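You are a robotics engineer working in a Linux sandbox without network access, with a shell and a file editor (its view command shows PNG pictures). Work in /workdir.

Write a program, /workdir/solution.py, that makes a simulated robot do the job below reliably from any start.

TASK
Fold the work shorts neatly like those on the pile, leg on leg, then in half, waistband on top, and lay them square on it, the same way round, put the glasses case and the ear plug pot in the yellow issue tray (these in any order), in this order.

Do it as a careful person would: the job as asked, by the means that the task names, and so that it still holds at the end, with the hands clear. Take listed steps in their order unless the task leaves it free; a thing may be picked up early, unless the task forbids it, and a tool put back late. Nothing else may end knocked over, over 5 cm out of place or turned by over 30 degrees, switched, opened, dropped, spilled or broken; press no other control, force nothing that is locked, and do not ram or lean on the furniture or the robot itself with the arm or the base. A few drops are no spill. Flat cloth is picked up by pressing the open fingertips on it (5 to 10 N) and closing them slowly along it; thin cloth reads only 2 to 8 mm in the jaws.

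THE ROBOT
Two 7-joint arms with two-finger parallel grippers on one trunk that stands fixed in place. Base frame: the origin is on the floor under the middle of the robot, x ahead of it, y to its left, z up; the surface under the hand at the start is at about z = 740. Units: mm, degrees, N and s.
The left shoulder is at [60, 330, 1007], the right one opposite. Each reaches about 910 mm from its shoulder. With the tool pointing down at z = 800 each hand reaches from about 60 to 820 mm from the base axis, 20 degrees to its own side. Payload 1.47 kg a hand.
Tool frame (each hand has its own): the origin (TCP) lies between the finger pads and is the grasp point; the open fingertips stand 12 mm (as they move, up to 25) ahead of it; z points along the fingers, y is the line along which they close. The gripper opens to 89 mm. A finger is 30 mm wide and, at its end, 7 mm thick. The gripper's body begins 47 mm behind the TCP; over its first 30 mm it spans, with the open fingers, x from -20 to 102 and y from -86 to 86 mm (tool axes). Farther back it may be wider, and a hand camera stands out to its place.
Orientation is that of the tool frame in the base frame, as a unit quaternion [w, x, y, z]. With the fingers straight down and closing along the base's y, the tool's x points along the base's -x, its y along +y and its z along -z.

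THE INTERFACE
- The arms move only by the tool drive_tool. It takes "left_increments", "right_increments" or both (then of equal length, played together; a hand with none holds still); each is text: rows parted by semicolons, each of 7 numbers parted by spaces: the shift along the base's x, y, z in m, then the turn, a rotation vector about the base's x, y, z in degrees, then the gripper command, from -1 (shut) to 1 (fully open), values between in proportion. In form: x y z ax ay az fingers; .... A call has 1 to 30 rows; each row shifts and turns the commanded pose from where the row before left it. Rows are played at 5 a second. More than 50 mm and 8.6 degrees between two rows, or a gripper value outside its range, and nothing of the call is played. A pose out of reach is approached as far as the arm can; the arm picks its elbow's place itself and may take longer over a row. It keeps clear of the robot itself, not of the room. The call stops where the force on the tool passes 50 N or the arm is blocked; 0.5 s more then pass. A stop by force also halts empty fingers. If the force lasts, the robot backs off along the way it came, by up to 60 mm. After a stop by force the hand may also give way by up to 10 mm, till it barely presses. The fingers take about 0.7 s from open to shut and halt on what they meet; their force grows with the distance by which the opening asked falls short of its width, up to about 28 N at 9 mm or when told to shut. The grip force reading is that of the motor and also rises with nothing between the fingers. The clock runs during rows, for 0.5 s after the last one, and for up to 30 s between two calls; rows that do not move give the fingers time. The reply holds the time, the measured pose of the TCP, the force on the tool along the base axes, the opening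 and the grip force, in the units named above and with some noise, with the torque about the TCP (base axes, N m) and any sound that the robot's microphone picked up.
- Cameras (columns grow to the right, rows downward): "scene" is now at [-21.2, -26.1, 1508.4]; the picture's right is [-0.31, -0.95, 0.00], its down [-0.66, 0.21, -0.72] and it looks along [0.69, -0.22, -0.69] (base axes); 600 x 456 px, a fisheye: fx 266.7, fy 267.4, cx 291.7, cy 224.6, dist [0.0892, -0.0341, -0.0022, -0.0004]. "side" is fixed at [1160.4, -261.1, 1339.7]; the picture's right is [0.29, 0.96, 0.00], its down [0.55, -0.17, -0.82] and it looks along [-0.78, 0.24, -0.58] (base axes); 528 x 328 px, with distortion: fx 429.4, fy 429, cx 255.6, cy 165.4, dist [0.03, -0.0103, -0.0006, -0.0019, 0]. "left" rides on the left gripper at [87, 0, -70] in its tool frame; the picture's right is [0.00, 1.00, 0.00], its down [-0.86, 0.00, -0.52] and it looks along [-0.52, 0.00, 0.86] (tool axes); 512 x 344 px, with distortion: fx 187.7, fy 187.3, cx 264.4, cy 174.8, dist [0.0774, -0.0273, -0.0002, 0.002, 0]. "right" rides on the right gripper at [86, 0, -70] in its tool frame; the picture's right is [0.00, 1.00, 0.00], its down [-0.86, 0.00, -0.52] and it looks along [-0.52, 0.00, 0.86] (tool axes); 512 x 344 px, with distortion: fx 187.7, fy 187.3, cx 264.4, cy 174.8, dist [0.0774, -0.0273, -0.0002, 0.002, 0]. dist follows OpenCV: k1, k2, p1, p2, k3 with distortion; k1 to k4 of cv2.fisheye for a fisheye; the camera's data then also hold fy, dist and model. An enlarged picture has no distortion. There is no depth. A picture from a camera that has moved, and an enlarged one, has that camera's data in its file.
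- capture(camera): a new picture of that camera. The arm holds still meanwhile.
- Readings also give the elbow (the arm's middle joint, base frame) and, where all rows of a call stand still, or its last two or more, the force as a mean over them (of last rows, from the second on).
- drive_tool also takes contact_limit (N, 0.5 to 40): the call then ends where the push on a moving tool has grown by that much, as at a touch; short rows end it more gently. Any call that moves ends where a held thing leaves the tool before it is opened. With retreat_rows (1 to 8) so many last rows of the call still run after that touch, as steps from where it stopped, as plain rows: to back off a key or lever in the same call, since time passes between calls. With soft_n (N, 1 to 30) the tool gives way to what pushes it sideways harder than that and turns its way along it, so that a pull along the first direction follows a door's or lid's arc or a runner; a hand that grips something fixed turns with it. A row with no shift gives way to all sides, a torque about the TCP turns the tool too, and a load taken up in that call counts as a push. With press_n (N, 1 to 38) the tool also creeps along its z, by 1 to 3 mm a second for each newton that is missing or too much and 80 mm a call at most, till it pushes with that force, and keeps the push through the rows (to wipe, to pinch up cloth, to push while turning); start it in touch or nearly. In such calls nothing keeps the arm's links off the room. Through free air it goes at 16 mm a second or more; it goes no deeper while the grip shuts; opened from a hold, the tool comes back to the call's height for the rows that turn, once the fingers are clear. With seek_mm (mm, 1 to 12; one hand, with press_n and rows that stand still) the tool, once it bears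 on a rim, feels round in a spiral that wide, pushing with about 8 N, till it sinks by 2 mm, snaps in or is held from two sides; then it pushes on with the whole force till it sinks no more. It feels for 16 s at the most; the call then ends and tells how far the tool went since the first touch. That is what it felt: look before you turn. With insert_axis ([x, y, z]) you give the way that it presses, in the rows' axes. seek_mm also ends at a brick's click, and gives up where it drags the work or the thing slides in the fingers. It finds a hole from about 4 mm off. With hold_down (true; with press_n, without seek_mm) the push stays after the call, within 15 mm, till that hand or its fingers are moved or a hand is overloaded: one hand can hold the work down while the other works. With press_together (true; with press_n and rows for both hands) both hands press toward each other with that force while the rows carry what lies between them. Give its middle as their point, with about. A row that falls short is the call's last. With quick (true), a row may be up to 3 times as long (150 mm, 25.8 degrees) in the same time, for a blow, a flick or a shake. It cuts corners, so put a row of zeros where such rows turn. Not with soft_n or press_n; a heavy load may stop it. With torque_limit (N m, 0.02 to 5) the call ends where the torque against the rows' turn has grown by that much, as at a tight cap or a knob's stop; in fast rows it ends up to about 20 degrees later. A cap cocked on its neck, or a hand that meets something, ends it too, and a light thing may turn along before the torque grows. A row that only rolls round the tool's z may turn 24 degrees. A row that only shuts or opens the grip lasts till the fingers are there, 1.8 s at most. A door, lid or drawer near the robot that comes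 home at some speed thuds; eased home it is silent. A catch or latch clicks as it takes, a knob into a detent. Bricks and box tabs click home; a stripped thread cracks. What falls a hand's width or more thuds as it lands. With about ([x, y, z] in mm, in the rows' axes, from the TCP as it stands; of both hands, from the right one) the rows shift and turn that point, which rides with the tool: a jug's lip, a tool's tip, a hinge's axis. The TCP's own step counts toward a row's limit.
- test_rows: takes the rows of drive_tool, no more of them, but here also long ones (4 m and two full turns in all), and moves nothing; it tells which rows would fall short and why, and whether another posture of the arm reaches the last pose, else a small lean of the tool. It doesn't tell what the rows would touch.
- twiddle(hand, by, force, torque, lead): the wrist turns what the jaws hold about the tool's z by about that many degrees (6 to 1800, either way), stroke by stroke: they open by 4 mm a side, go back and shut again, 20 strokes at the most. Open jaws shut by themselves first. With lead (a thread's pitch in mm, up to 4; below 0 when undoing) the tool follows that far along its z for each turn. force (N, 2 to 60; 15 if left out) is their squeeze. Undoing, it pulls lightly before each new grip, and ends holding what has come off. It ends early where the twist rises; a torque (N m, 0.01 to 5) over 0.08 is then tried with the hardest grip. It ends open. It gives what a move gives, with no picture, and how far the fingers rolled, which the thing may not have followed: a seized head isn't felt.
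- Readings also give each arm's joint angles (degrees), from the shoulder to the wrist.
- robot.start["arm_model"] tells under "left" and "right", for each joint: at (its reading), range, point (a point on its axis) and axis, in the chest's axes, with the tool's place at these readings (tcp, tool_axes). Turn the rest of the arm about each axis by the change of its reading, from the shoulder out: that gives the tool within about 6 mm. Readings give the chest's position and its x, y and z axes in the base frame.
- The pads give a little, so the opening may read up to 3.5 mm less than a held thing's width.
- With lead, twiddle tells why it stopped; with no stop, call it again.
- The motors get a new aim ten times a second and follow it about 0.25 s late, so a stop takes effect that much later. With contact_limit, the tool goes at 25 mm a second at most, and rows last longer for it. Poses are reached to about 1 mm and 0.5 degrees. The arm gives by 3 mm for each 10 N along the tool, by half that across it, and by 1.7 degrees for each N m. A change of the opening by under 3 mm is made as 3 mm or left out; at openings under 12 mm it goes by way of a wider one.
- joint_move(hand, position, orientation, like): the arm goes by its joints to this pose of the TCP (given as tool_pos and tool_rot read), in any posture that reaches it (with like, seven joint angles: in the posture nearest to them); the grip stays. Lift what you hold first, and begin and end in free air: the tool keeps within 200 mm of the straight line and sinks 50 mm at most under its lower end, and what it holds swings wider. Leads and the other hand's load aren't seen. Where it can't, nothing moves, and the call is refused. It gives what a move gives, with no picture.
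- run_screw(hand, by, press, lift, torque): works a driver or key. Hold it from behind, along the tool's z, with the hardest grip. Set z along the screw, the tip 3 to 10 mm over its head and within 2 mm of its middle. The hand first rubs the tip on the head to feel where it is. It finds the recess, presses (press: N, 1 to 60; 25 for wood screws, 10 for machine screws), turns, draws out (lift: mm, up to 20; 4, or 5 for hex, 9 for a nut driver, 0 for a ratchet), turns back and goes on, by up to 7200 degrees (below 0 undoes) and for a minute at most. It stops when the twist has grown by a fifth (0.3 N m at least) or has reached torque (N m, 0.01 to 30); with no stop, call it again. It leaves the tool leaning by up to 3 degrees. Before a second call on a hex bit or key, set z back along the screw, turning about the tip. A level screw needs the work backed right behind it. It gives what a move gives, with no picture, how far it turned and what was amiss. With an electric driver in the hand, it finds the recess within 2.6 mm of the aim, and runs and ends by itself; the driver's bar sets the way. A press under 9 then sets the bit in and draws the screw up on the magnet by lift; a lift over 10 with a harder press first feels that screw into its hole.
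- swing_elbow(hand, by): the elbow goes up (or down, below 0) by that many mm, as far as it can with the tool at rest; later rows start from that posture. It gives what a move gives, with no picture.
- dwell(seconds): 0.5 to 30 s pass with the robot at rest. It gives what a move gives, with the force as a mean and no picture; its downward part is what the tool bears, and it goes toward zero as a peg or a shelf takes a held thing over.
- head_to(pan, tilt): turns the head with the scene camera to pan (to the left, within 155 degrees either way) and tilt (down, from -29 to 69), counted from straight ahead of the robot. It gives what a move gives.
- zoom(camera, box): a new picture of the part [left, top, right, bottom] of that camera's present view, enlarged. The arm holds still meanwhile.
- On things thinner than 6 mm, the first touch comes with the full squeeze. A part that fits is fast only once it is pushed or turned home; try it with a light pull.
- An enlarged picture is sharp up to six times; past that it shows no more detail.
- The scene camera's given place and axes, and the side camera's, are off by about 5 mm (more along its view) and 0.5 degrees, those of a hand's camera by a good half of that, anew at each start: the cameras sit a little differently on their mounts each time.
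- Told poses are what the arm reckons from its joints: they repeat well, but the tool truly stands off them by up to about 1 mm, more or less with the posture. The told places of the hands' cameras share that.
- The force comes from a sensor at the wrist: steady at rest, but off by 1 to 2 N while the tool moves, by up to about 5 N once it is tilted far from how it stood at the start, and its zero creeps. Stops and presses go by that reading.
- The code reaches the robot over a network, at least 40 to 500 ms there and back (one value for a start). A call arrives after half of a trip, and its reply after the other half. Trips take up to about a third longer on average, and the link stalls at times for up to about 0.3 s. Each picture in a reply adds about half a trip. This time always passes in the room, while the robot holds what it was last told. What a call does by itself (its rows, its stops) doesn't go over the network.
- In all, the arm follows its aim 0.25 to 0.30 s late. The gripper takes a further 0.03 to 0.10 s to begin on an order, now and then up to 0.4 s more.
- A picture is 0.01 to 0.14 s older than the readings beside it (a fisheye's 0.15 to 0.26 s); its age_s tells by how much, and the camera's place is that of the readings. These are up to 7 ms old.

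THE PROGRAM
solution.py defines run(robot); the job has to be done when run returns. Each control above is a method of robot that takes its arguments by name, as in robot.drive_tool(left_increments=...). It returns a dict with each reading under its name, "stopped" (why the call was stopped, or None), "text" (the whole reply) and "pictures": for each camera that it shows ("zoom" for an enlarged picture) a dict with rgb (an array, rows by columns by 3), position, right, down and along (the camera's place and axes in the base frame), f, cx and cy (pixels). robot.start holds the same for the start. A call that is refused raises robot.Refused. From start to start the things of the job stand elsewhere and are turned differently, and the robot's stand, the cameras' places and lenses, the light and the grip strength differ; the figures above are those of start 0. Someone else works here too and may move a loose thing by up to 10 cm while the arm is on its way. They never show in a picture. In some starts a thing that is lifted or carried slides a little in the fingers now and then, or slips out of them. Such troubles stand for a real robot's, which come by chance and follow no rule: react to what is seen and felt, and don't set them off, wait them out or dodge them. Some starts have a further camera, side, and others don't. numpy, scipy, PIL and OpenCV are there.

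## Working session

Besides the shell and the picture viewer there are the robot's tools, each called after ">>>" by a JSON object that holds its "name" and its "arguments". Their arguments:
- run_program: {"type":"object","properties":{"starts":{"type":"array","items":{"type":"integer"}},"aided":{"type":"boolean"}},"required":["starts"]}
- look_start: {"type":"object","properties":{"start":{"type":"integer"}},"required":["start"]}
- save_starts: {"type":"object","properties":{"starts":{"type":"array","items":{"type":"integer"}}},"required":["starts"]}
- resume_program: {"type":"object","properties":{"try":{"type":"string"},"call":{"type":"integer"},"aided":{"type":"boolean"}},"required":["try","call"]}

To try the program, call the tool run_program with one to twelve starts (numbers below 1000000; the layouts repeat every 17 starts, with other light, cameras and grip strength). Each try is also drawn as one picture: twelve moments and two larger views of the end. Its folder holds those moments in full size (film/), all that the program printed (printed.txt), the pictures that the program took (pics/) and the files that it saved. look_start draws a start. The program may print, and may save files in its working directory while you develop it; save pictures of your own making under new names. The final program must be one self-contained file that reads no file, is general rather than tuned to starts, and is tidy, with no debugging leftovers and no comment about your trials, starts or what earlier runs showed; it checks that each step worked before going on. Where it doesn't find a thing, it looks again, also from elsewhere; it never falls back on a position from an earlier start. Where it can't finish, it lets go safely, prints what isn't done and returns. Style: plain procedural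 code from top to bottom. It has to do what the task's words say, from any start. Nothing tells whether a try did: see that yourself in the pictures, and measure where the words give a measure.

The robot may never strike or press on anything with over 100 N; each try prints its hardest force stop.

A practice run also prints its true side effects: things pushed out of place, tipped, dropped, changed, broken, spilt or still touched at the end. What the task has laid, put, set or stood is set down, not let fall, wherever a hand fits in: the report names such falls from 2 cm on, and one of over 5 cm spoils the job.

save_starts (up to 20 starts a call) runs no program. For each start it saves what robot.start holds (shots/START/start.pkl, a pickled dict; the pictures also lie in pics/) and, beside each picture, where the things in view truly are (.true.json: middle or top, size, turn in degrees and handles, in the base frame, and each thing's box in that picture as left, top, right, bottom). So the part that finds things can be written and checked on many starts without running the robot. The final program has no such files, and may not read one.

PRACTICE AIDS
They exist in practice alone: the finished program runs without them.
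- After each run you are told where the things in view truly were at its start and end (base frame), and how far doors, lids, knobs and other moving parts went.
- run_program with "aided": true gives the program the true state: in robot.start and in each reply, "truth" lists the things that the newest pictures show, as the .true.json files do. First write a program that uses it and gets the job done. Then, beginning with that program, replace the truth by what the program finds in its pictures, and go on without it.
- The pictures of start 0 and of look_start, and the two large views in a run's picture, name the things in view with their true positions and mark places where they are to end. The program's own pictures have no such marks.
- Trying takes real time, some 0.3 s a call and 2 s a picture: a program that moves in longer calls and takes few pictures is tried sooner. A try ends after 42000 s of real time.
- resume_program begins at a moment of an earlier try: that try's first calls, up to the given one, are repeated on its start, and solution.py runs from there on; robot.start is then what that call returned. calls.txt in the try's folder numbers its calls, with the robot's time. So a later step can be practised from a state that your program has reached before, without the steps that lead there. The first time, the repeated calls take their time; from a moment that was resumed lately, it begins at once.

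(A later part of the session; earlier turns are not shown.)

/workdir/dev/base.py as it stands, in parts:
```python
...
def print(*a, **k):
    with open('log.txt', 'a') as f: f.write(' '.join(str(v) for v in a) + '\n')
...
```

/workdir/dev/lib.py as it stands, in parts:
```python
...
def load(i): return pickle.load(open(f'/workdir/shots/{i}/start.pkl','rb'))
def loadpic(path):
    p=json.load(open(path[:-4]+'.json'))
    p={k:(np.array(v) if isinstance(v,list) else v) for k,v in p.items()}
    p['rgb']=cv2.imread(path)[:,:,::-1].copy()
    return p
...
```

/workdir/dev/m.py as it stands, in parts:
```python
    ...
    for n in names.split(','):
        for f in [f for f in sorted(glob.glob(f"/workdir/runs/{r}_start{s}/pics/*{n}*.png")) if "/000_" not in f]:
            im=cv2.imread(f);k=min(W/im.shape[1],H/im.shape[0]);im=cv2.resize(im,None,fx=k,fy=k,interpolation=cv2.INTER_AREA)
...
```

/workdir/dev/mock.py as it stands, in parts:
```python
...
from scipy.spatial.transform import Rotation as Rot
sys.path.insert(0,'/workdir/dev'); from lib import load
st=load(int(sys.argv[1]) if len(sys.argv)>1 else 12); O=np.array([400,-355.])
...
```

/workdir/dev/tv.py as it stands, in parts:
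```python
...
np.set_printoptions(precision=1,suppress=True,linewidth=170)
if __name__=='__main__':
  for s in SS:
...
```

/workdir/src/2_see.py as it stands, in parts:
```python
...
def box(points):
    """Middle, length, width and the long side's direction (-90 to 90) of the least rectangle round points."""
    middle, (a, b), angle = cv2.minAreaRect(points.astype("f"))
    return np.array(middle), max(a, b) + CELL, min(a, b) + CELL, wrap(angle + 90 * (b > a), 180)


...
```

```bash
cd /workdir; grep -E 'test_rows|swing' runs/015_start{6,11}/log.txt | grep '#' | cut -c1-420; grep -A3 'test_rows' runs/015_start6/log.txt | grep follow | cut -c1-300
cat > dev/hemtab.py <<'E'
import re,sys,json
run=sys.argv[1]
for s in sys.argv[2:]:
    L=open(f'/workdir/runs/{run}_start{s}/log.txt').read().split('\n'); out=[]; y0=None
    for i,l in enumerate(L):
        m=re.search(r'own (\[\[.*\]\])',l)
        if m:
            c=json.loads(m.group(1))
            if y0 is None: y0=(c[0][1],c[1][1])
            prev=L[i-1]; g=re.search(r'L \[\d+,-?\d+,(\d+)\].* g([\d.]+)',prev)
            if g and (float(g.group(2))<40): out.append('z%d g%s:%d/%d'%(int(g.group(1))-740,g.group(2),y0[0]-c[0][1],c[1][1]-y0[1]))
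    v=[l for l in L if 'variant' in l]
    print(s,v[0][-1:] if v else '',' | '.join(out))
E
python3 dev/hemtab.py 015 1 8 13 2 9 12 15 16 0 4 6 11; ls runs/015_start8/pics | grep png | tr '\n' ' '
```

```text
runs/015_start6/log.txt:# test_rows every row is in reach
runs/015_start11/log.txt:# test_rows every row is in reach
 15   20.7 test/follow  | L [278,-357,826] ln3 F[0,1,1] g88.8 j[67,58,13,49,-12,70,76]
 16   21.5 pinch/follow  | L [279,-356,825] ln3 F[0,0,0] g88.8 j[66,58,13,50,-12,69,76] TEXT t: 21.5 left_tool_pos: [278.0,-354.1,850.1] left_tool_rot: [0.032,0.999,-0.005,0.011] left_contact_force: [0.3,0.3,0.3] left_ft_torque: [-0.05,0.03,0.0] left_finger_gap: 88.8 left_finger_force: 0.1 left_join
 17   22.8 pinch/follow  | L [279,-356,749] ln3 F[0,0,0] g88.8 j[67,69,16,42,-19,70,79]
1 0 z2 g1.6:44/39 | z10 g1.3:44/39 | z2 g6.8:73/64 | z28 g4.0:73/72 | z103 g4.0:131/120 | z14 g4.0:130/115 | z4 g9.5:149/139 | z29 g9.5:150/148 | z104 g9.2:235/213
8 0 z1 g0.0:47/35 | z2 g4.8:84/52 | z28 g4.8:87/52 | z103 g4.8:141/52 | z14 g4.8:141/52 | z4 g8.9:183/73 | z28 g8.4:185/73 | z105 g8.4:262/114
13 0 z2 g0.0:49/41 | z8 g0.0:48/41 | z3 g8.3:75/60 | z27 g7.9:75/64 | z103 g7.6:104/100 | z14 g7.9:104/99 | z4 g7.9:145/121 | z28 g7.6:150/122 | z105 g7.6:227/191
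2 1 z1 g0.0:47/36 | z9 g0.0:47/36 | z3 g6.5:87/67 | z27 g4.0:90/71 | z102 g4.0:151/120 | z14 g4.0:146/118 | z3 g8.5:181/144 | z28 g7.5:181/143 | z103 g7.5:271/198
9 1 z4 g7.5:43/40 | z10 g2.0:46/40 | z3 g4.8:86/81 | z28 g4.1:89/89 | z102 g4.1:153/138 | z16 g4.1:153/132 | z6 g13.3:176/147 | z30 g12.2:172/147 | z107 g12.2:243/202
12 1 z13 g3.4:50/46 | z15 g3.0:51/48 | z13 g6.5:92/82 | z34 g5.7:88/85 | z42 g5.7:93/85 | z113 g5.7:131/125 | z23 g5.7:124/125 | z17 g10.6:159/150 | z37 g8.4:161/158 | z48 g8.4:169/159 | z116 g8.4:223/235
15 2 z3 g28.4:34/31 | z9 g30.7:34/31 | z3 g4.3:83/69 | z27 g4.3:84/73 | z103 g4.3:141/116 | z15 g4.1:132/116 | z6 g8.7:164/139 | z28 g8.1:164/148 | z36 g8.1:172/149 | z105 g8.1:244/216
16 2 z2 g29.7:34/29 | z2 g5.9:83/70 | z28 g4.0:88/72 | z103 g4.0:146/120 | z15 g4.0:144/119 | z2 g7.6:180/158 | z28 g7.6:180/166 | z102 g7.6:257/239
0 2 z4 g30.5:32/28 | z9 g30.0:31/28 | z4 g4.0:83/67 | z27 g4.0:83/71 | z34 g4.0:87/72 | z104 g4.0:130/116 | z15 g4.0:124/116 | z4 g7.5:162/151 | z27 g7.2:163/153 | z34 g7.2:169/154 | z103 g7.2:242/220
4 3 z2 g5.2:44/40 | z8 g2.0:50/40 | z1 g7.5:100/83 | z26 g4.8:107/89 | z101 g4.8:170/146 | z12 g4.8:170/136 | z7 g11.2:190/157 | z29 g9.2:196/167 | z36 g9.2:207/168 | z107 g9.2:294/234
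6 3 z2 g0.0:48/44 | z9 g0.0:48/44 | z3 g6.7:88/84 | z28 g4.0:90/89 | z102 g4.0:153/144 | z14 g4.0:149/137 | z5 g14.4:168/157 | z28 g13.6:170/158 | z35 g13.6:178/159 | z106 g13.6:247/211
11 3 z4 g0.0:48/47 | z11 g0.0:48/47 | z5 g9.2:91/82 | z29 g6.3:101/85 | z104 g6.3:147/131 | z16 g6.3:139/127 | z7 g7.8:154/157 | z31 g7.0:154/161 | z107 g7.0:221/220
000_left.png 000_right.png 000_scene.png 000_side.png 005_scene.png 010_left.png 012_left.png 022_left.png 029_left.png 032_left.png 034_left.png 035_side.png 041_right.png 048_left.png 054_left.png 056_left.png 058_left.png 059_side.png 065_right.png 
```

```bash
cd /workdir; cat > /tmp/mm.py <<'E'
import glob,cv2,numpy as np,sys
rows=[]
for s in sys.argv[2:]:
    fs=sorted(glob.glob(f'/workdir/runs/{sys.argv[1]}_start{s}/pics/*_left.png'))[3:]
    r=[]
    for f in [fs[0],fs[1],fs[2],fs[3],fs[4],fs[7]]:
        im=cv2.imread(f)[70:280,134:394]; im=cv2.convertScaleAbs(cv2.resize(im,None,fx=1.25,fy=1.25,interpolation=cv2.INTER_CUBIC),alpha=1.5)
        cv2.putText(im,s+' '+f[-12:-9],(3,16),0,.5,(0,255,255),1); r.append(im)
    rows.append(np.hstack(r))
cv2.imwrite('/workdir/pics/a.png',np.vstack(rows))
E
python3 /tmp/mm.py 015 8 1 13 2 15 4
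```

```text
(no output)
```

View /workdir/pics/a.png

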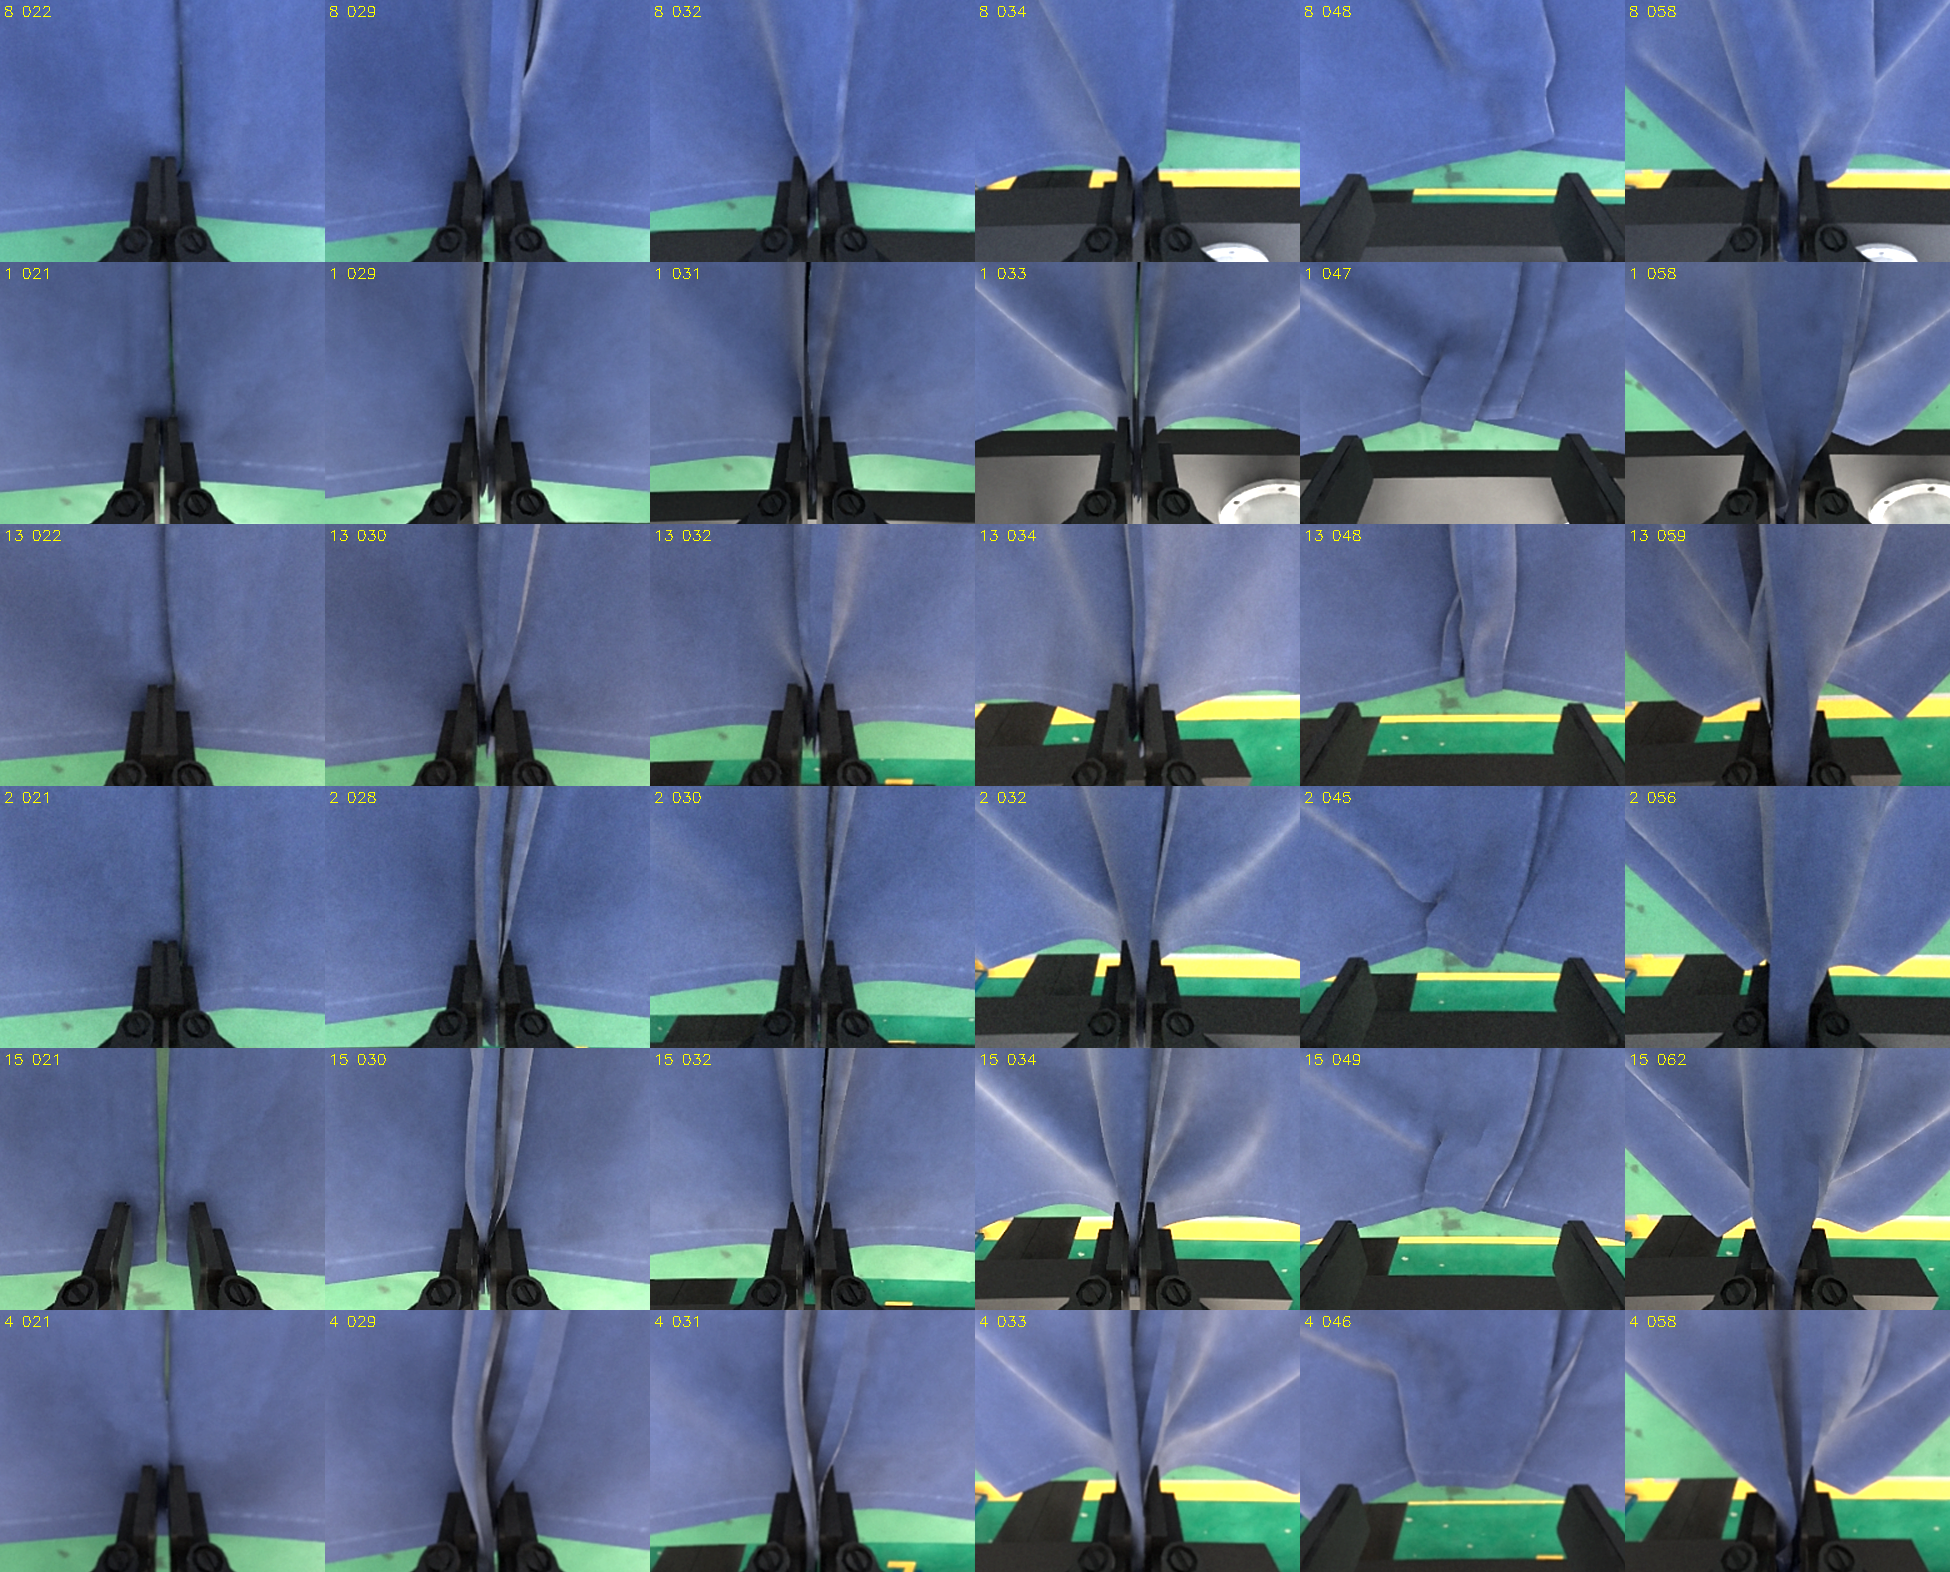

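```bash
cd /workdir; grep -v own runs/015_start6/log.txt | sed -n '1,24p' | cut -c1-150; grep -v own runs/015_start6/log.txt | grep -m1 TEXT | cut -c100-600; grep -v own runs/015_start11/log.txt | sed -n '8,20p' | cut -c1-150; python3 - <<'E'
import sys; sys.path.insert(0,'dev')
from lib import load
s=load(6); print(s['text'][:1500]); print(s['arm_model']['left'])
E
```

```text
  1    3.9 find_shorts/travel  | R [199,-850,974] ln0 F[0,0,0] g88.8 j[-72,12,-3,96,1,72,-1]
  2    7.5 find_shorts/travel  | L [250,620,975] ln0 F[0,0,0] g88.8 j[-57,-25,0,136,0,70,-2]
  3    8.6 test/find_shorts 
  4    0.0 find_shorts/snap scene
# layout 6 variant 3
  5   10.4 test/travel  | R [574,-674,999] ln0 F[0,0,0] g88.8 j[-34,30,0,66,0,84,-19]
  6   13.5 calibrate/travel  | L [491,-261,854] ln16 F[0,0,0] g88.8 j[58,48,-2,66,-10,54,41]
  7   14.3 calibrate/set_fingers  | L [492,-261,855] ln16 F[0,1,0] g88.8 j[58,48,-2,66,-10,54,41]
  8    0.0 calibrate/snap left
# camera left [ 2.2 -1.4 -2.9]
  9   16.3 look/follow  | L [301,-308,870] ln15 F[-1,0,0] g88.8 j[73,37,0,81,-15,52,56] TEXT t: 16.3 left_tool_pos: [294.3,-305.1,893.9] left_tool_rot
 10   17.1 look/follow  | L [301,-308,870] ln15 F[0,1,0] g88.8 j[73,37,0,81,-15,52,56] TEXT t: 17.1 left_tool_pos: [294.7,-305.0,894.0] left_tool_rot:
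 11   17.9 look/follow  | L [301,-308,870] ln15 F[0,1,0] g88.8 j[73,37,0,81,-15,52,56] TEXT t: 17.9 left_tool_pos: [294.7,-305.0,893.9] left_tool_rot:
 12   18.7 look/follow  | L [301,-308,870] ln15 F[0,1,0] g88.8 j[73,37,0,81,-15,52,56] TEXT t: 18.7 left_tool_pos: [294.7,-305.0,894.0] left_tool_rot:
 13    0.0 look/snap left
 14    0.0 _run_code/test 
# test_rows every row is in reach
 15   20.7 test/follow  | L [278,-357,826] ln3 F[0,1,1] g88.8 j[67,58,13,49,-12,70,76]
 16   21.5 pinch/follow  | L [279,-356,825] ln3 F[0,0,0] g88.8 j[66,58,13,50,-12,69,76] TEXT t: 21.5 left_tool_pos: [278.0,-354.1,850.1] left_tool_rot
 17   22.8 pinch/follow  | L [279,-356,749] ln3 F[0,0,0] g88.8 j[67,69,16,42,-19,70,79]
 18   24.8 pinch/touch  | L [280,-357,731] ln2 F[0,1,2] g88.8 j[67,71,16,41,-19,69,79]
 19   25.6 pinch/set_fingers  | L [280,-356,730] ln2 F[0,1,4] g88.8 j[67,71,16,42,-19,68,79]
 20   34.3 pinch/set_fingers  | L [280,-357,742] ln2 F[0,1,7] g0.0 j[67,70,16,42,-19,69,79]
 21    0.0 test/peek left
3 left_tool_pos: [294.3,-305.1,893.9] left_tool_rot: [0.031,0.968,-0.21,0.135] left_contact_force: [-0.6,0.2,0.1] left_ft_torque: [-0.07,-0.07,0.0] left_finger_gap: 88.8 left_finger_force: 0.1 left_joint angles: [73.2,36.7,-0.3,81.0,-14.6,52.4,56.4] left_elbow: [123.2,121.9,12
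  7   16.2 calibrate/set_fingers  | L [551,-255,853] ln17 F[0,0,0] g88.8 j[53,55,-1,55,-9,56,36]
  8    0.0 calibrate/snap left
# camera left [ 0.4 -0.8 -1.2]
  9   18.4 look/follow  | L [315,-319,873] ln16 F[0,0,0] g88.8 j[72,40,0,76,-14,54,55] TEXT t: 18.4 left_tool_pos: [308.8,-315.6,896.9] left_tool_rot:
 10   19.2 look/follow  | L [313,-319,873] ln16 F[0,0,0] g88.8 j[72,39,0,76,-14,54,55] TEXT t: 19.2 left_tool_pos: [306.9,-315.6,897.3] left_tool_rot:
 11   20.0 look/follow  | L [313,-319,873] ln16 F[0,0,0] g88.8 j[72,39,0,76,-14,54,55] TEXT t: 20.0 left_tool_pos: [307.1,-315.6,897.2] left_tool_rot:
 12   20.8 look/follow  | L [313,-319,873] ln16 F[0,0,0] g88.8 j[72,39,0,76,-14,54,55] TEXT t: 20.8 left_tool_pos: [307.1,-315.5,897.2] left_tool_rot:
 13    0.0 look/snap left
 14    0.0 _run_code/test 
# test_rows every row is in reach
 15   22.5 test/follow  | L [329,-355,826] ln6 F[0,0,0] g88.8 j[68,59,1,48,-2,66,69]
 16   24.5 pinch/follow  | L [330,-355,825] ln12 F[0,0,0] g88.8 j[56,69,47,41,-57,79,88] TEXT t: 24.5 left_tool_pos: [324.6,-354.0,849.1] left_tool_ro
 17   25.3 pinch/follow  | L [330,-355,825] ln12 F[0,0,0] g88.8 j[56,69,47,41,-57,79,88] TEXT t: 25.3 left_tool_pos: [324.6,-353.9,848.9] left_tool_ro
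t: 0.0
left_tool_pos: [377.6, 103.3, 1074.6]
left_tool_rot: [0.0, 0.001, 1.0, 0.0]
left_contact_force: [0.0, 0.0, 0.0]
left_ft_torque: [0.0, 0.0, 0.0]
left_finger_gap: 88.8
left_finger_force: 0.0
left_joint angles: [53.9, -18.0, -15.4, 116.8, -4.8, 80.6, -140.1]
left_elbow: [46.0, 372.2, 1301.1]
right_tool_pos: [473.3, -274.7, 1019.9]
right_tool_rot: [0.0, 0.001, 1.0, 0.0]
right_contact_force: [0.0, 0.0, 0.0]
right_ft_torque: [0.0, 0.0, 0.0]
right_finger_gap: 88.8
right_finger_force: 0.1
right_joint angles: [88.4, -36.3, -64.1, 118.6, -32.6, 80.9, -144.6]
right_elbow: [103.1, -486.0, 1257.1]
chest position: [-0.1, 0.0, 1006.9]
chest axes: [[1.0, -0.0002, 0.0], [0.0002, 1.0, 0.0], [0.0, 0.0, 1.0]]
head pan, tilt: [-23.5, 44.2]
{'at': [53.86, -17.98, -15.41, 116.84, -4.79, 80.55, -140.14], 'range': [[-175.0, 175.0], [-116.0, 118.0], [-175.0, 175.0], [-3.0, 181.0], [-175.0, 175.0], [-95.0, 178.0], [-175.0, 175.0]], 'point': [[60.0, 330.0, 0.0], [60.0, 330.0, 0.0], [6.6, 403.0, 278.7], [46.3, 372.4, 294.3], [319.2, 152.3, 314.4], [319.2, 152.3, 314.4], [377.5, 103.5, 217.4]], 'axis': [[0.0, 0.0, -1.0], [0.8075, 0.5898, 0.0], [0.1821, -0.2493, -0.9512], [0.6294, 0.7727, -0.0821], [-0.7563, 0.6334, 0.1638], [0.6421, 0.7666, 0.0003], [-0.0004, -0.0001, 1.0]], 'slides': [False, False, False, False, False, False, False], 'tcp': [377.5, 103.5, 67.6], 'tool_axes': [[-1.0, 0.0016, -0.0004], [0.0016, 1.0, 0.0001], [0.0004, 0.0001, -1.0]]}
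```

```bash
cd /workdir; cat dev/lib.py; cat > dev/td.py <<'E'
"""top-down views: td.py  run_start:pic:z:cx:cy:angle ... (far is up, left is left); uses the camera shifts in log"""
import sys,re,glob,cv2,numpy as np
sys.path.insert(0,'/workdir/dev'); from lib import loadpic
ns={}; exec(open('/workdir/src/1_move.py').read()+open('/workdir/src/2_see.py').read(),ns)
def pic(run,name):
    r,s=run.split('_'); d=f'/workdir/runs/{r}_start{s}'
    p=loadpic(f'{d}/pics/{name}.png'); h=name.split('_')[1]
    m=re.search(r'# camera %s \[(.*)\]'%h,open(d+'/log.txt').read())
    if m:
        e=np.array(m.group(1).split(),float); A=np.array([[0,1,0],[-.856,0,-.516],[-.516,0,.856]])
        M=np.array([p['right'],p['down'],p['along']]); p['position']=p['position']+M.T@(A@e)
    return p
def top(p,z,c,a,box=(40,-330,40,-340),k=1.25):
    u,v=np.meshgrid(np.arange(box[0],box[1],-1/k),np.arange(box[2],box[3],-1/k),indexing='ij')
    P=np.array(c)+np.dstack([u,v])@ns['axes'](a)
    x,y=ns['project'](p,np.dstack([P,np.full(u.shape,z)]))
    im=cv2.convertScaleAbs(cv2.remap(np.ascontiguousarray(p['rgb'][...,::-1]),x,y,cv2.INTER_CUBIC),alpha=1.4)
    return im,lambda uu,vv:(int((box[2]-vv)*k),int((box[0]-uu)*k))
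if __name__=='__main__':
    ims=[]
    for a in sys.argv[2:]:
        run,name,z,cx,cy,ang=a.split(':'); 
        im,px=top(pic(run,name),float(z),(float(cx),float(cy)),float(ang),*([(40,-520,40,-340)] if sys.argv[1]=='long' else []))
        cv2.rectangle(im,px(0,0),px(-264,-293),(0,255,255),1); cv2.rectangle(im,px(7,7.5),px(-271,-309.5),(0,0,255),1)
        cv2.putText(im,run+' '+name,(3,16),0,.5,(0,0,0),1); ims.append(im)
    while len(ims)%4: ims.append(ims[0]*0)
    cv2.imwrite('/workdir/pics/a.png',np.vstack([np.hstack(ims[i:i+4]) for i in range(0,len(ims),4)]))
E
python3 dev/td.py long 014_1:019_right:771:581.1:-489.9:4.3 014_1:061_right:752:746.2:-15.2:-4.7 014_1:085_left:758:740:11.9:1.9 014_1:114_right:785:581.1:-489.9:4.3 014_12:018_right:771:764.8:-733.6:-9.1 014_12:064_right:752:837.4:-83.5:-3.2 014_12:089_left:758:739.2:-64.4:1.8 014_12:135_right:785:764.8:-733.6:-9.1
```

```text
import pickle,json,numpy as np,cv2
def load(i): return pickle.load(open(f'/workdir/shots/{i}/start.pkl','rb'))
def loadpic(path):
    p=json.load(open(path[:-4]+'.json'))
    p={k:(np.array(v) if isinstance(v,list) else v) for k,v in p.items()}
    p['rgb']=cv2.imread(path)[:,:,::-1].copy()
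    return p
def project(p,P):
    d=np.asarray(P,float)-p['position']
    x=d@p['right'];y=d@p['down'];z=d@p['along']
    k=p.get('dist');m=p.get('model')
    if m=='fisheye':
        r=np.hypot(x,y)+1e-9;t=np.arctan2(r,z);t2=t*t
        s=t*(1+t2*(k[0]+t2*(k[1]+t2*(k[2]+t2*k[3]))))/r
        u,v=x*s,y*s;ok=t<1.25
    else:
        ok=z>1;z=np.maximum(z,1);u,v=x/z,y/z
        if k is not None:
            r2=u*u+v*v;ok&=r2<3.0;s=1+r2*(k[0]+r2*(k[1]+r2*k[4]))
            u,v=u*s+2*k[2]*u*v+k[3]*(r2+2*u*u),v*s+k[2]*(r2+2*v*v)+2*k[3]*u*v
    return np.where(ok,p['cx']+p['f']*u,-1e4),np.where(ok,p['cy']+p.get('fy',p['f'])*v,-1e4)
def top(p,z,x0,x1,y0,y1,res=1.0,grid=50):
    xs=np.arange(x1,x0,-res);ys=np.arange(y1,y0,-res)
    X,Y=np.meshgrid(xs,ys,indexing='ij')
    u,v=project(p,np.stack([X,Y,np.full_like(X,z,dtype=float)],-1))
    im=cv2.remap(p['rgb'],u.astype('f'),v.astype('f'),cv2.INTER_CUBIC)[:,:,::-1].copy()
    if grid:
        for x in range(int(np.ceil(x0/grid))*grid,int(x1),grid):
            r=int((x1-x)/res);cv2.putText(im,str(x),(0,r+4),0,.4,(255,255,255),1)
            for y in range(int(np.ceil(y0/grid))*grid,int(y1),grid):
                cv2.circle(im,(int((y1-y)/res),r),1,(255,255,255),-1)
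        for y in range(int(np.ceil(y0/grid))*grid,int(y1),grid):
            cv2.putText(im,str(y),(int((y1-y)/res)-15,12),0,.4,(255,255,255),1)
    return im
```

View /workdir/pics/a.png

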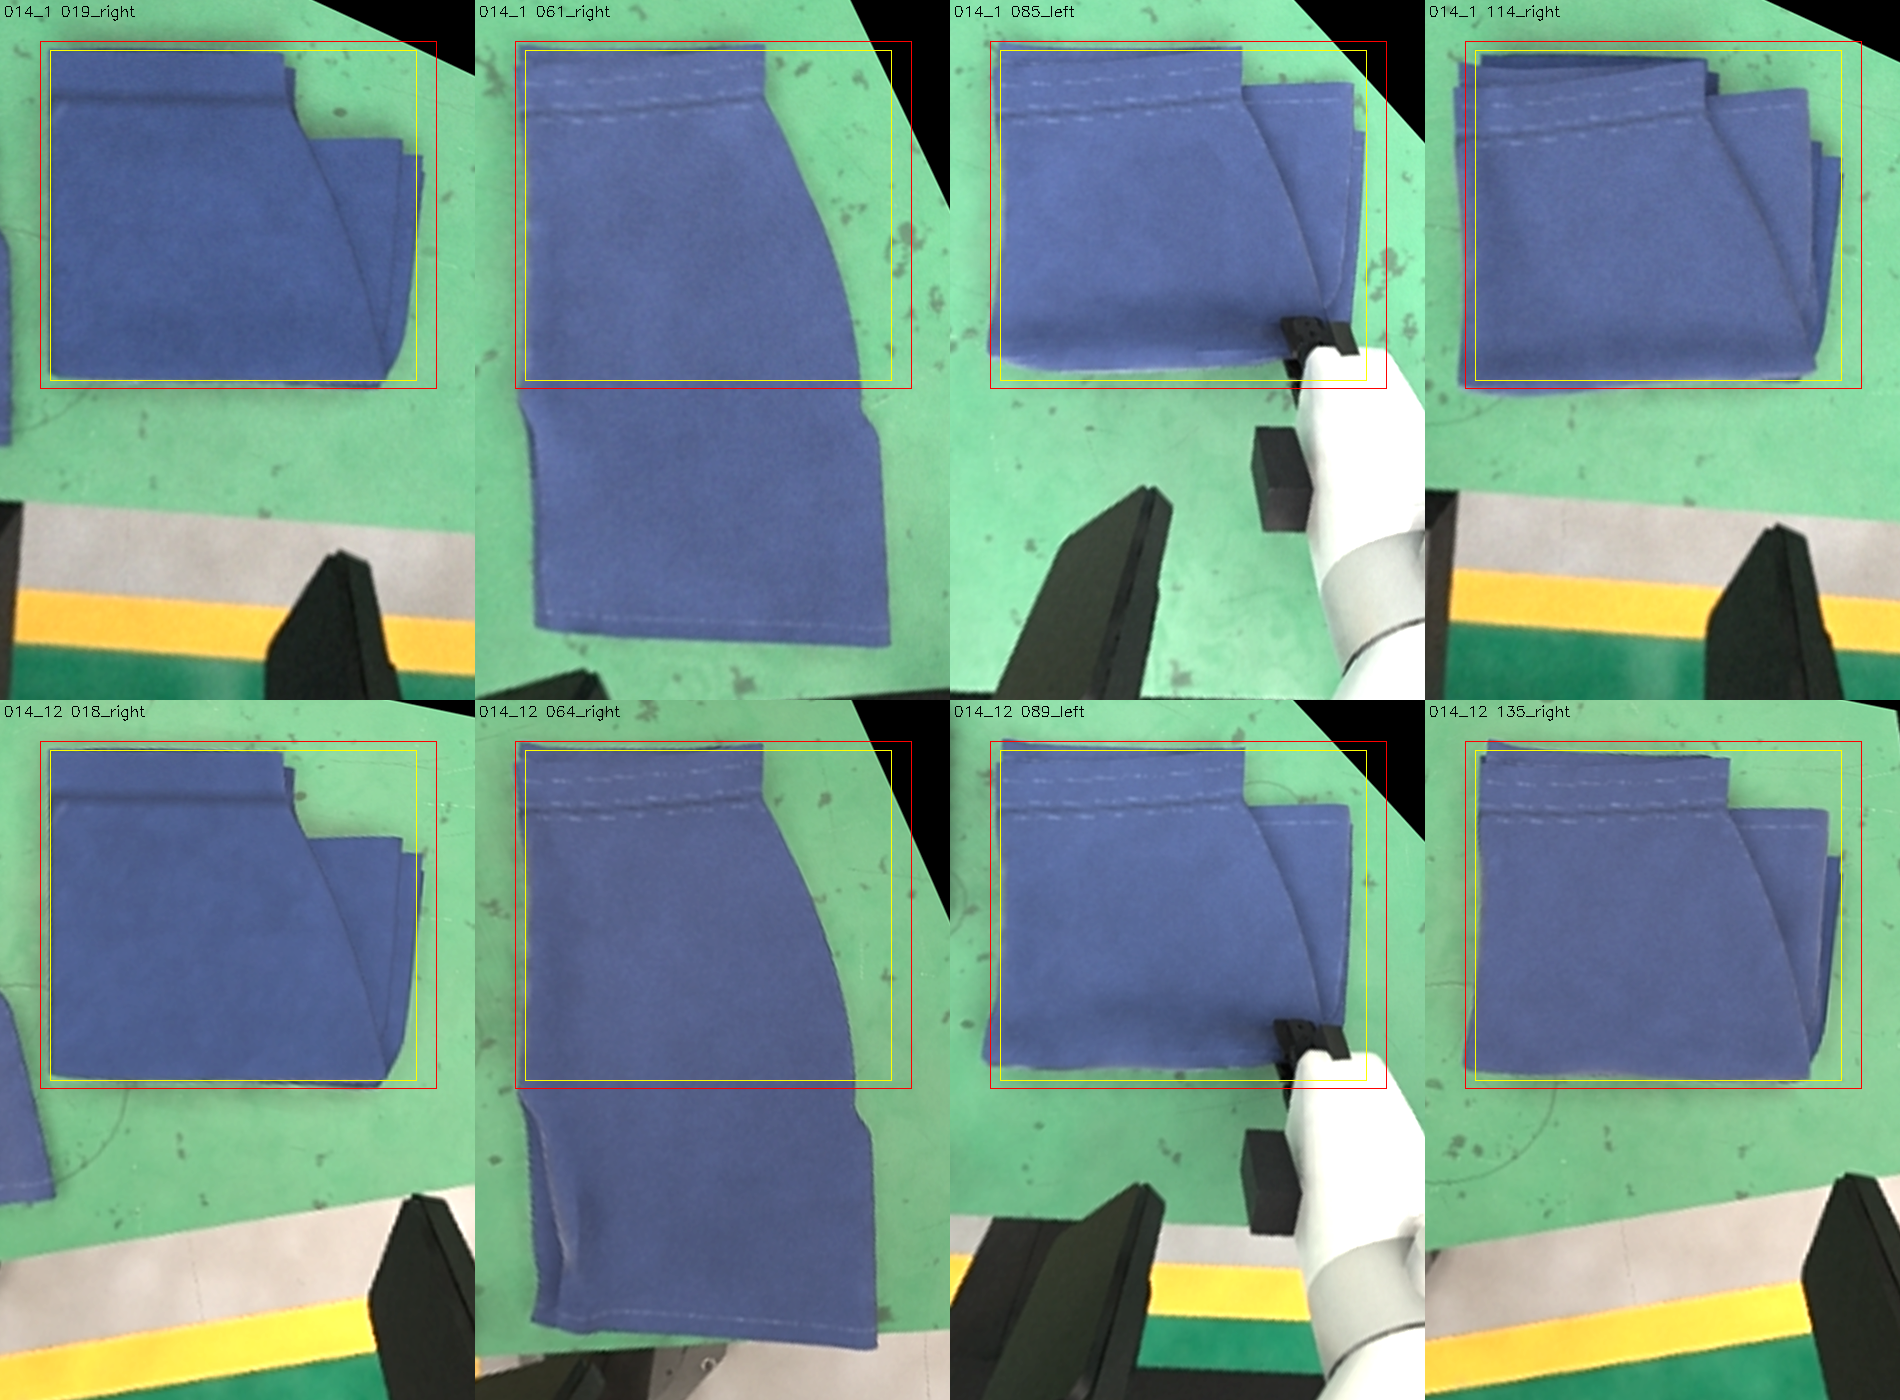

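```bash
cd /workdir; cat > /tmp/mm.py <<'E'
import glob,cv2,numpy as np,sys
r=[]
for s in sys.argv[2:]:
    fs=sorted(glob.glob(f'/workdir/runs/{sys.argv[1]}_start{s}/pics/*_left.png'))[3:]
    for f in [fs[3]]:
        im=cv2.convertScaleAbs(cv2.imread(f),alpha=1.3)
        cv2.putText(im,s+' '+f[-12:-9],(3,16),0,.5,(0,255,255),1); r.append(im)
cv2.imwrite('/workdir/pics/a.png',np.vstack([np.hstack(r[i:i+3]) for i in range(0,len(r),3)]))
E
python3 /tmp/mm.py 015 8 1 13 12 15 6
```

```text
(no output)
```

View /workdir/pics/a.png

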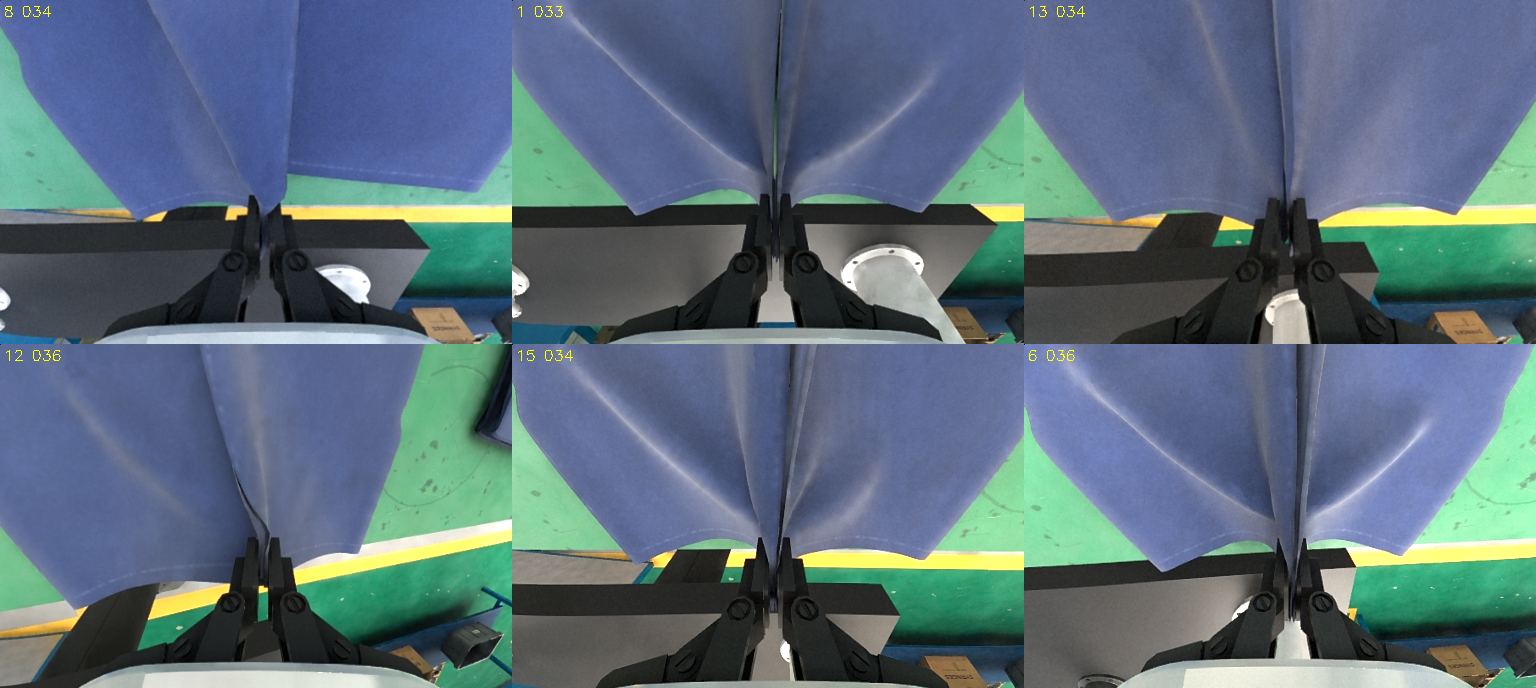

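```bash
cd /workdir; cat > /tmp/t.py <<'E'
import sys,re,glob,json,numpy as np
sys.path.insert(0,'dev'); from td import *
for s in '1 8 13 2 9 12 15 16 0 4 6 11'.split():
    d=f'runs/015_start{s}'; fs=sorted(glob.glob(d+'/pics/*_left.png'))[3:]
    log=open(d+'/log.txt').read().split('\n'); rows=[]
    for i,l in enumerate(log):
        m=re.search(r'neck (\[.*?\])',l); g=re.search(r'L (\[.*?\]).* g([\d.]+)',log[i-1])
        if m and g and float(g.group(2))<20: rows.append((json.loads(g.group(1)),json.loads(m.group(1))))
    lo=[r for r in rows if r[0][2]<760]; k=[i for i,r in enumerate(rows) if r[0][2]>830][0]
    hi=rows[k]; lo=[r for r in rows[:k] if r[0][2]<760][-1]
    T=np.array(hi[0]); out=[]
    for f in (fs[3],fs[7]):
        p=pic('015_'+s,f.split('/')[-1][:-4]); P=ns['cloth_at'](p,745,T+[80,0,0])-T[:2]
        v=P[P[:,0]<0,1]; out.append((int(v.max()),int(v.min()),int(v.max()+v.min())))
    print(s,'flat',lo[1][0]-lo[0][0],'3d',int(np.linalg.norm(np.array(hi[1])-hi[0])),out)
E
python3 /tmp/t.py
```

```text
1 flat 446 3d 440 [(207, -207, 0), (143, -155, -12)]
8 flat 443 3d 437 [(197, -257, -60), (127, -211, -84)]
13 flat 445 3d 447 [(217, -235, -18), (143, -183, -40)]
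2 flat 445 3d 440 [(193, -209, -16), (117, -159, -42)]
9 flat 444 3d 437 [(192, -204, -12), (138, -164, -26)]
12 flat 440 3d 444 [(202, -202, 0), (146, -146, 0)]
15 flat 445 3d 443 [(206, -210, -4), (134, -158, -24)]
16 flat 445 3d 440 [(192, -210, -18), (128, -140, -12)]
0 flat 444 3d 443 [(203, -209, -6), (139, -145, -6)]
4 flat 441 3d 435 [(178, -192, -14), (94, -144, -50)]
6 flat 443 3d 438 [(191, -197, -6), (129, -153, -24)]
11 flat 441 3d 440 [(191, -215, -24), (147, -151, -4)]
```

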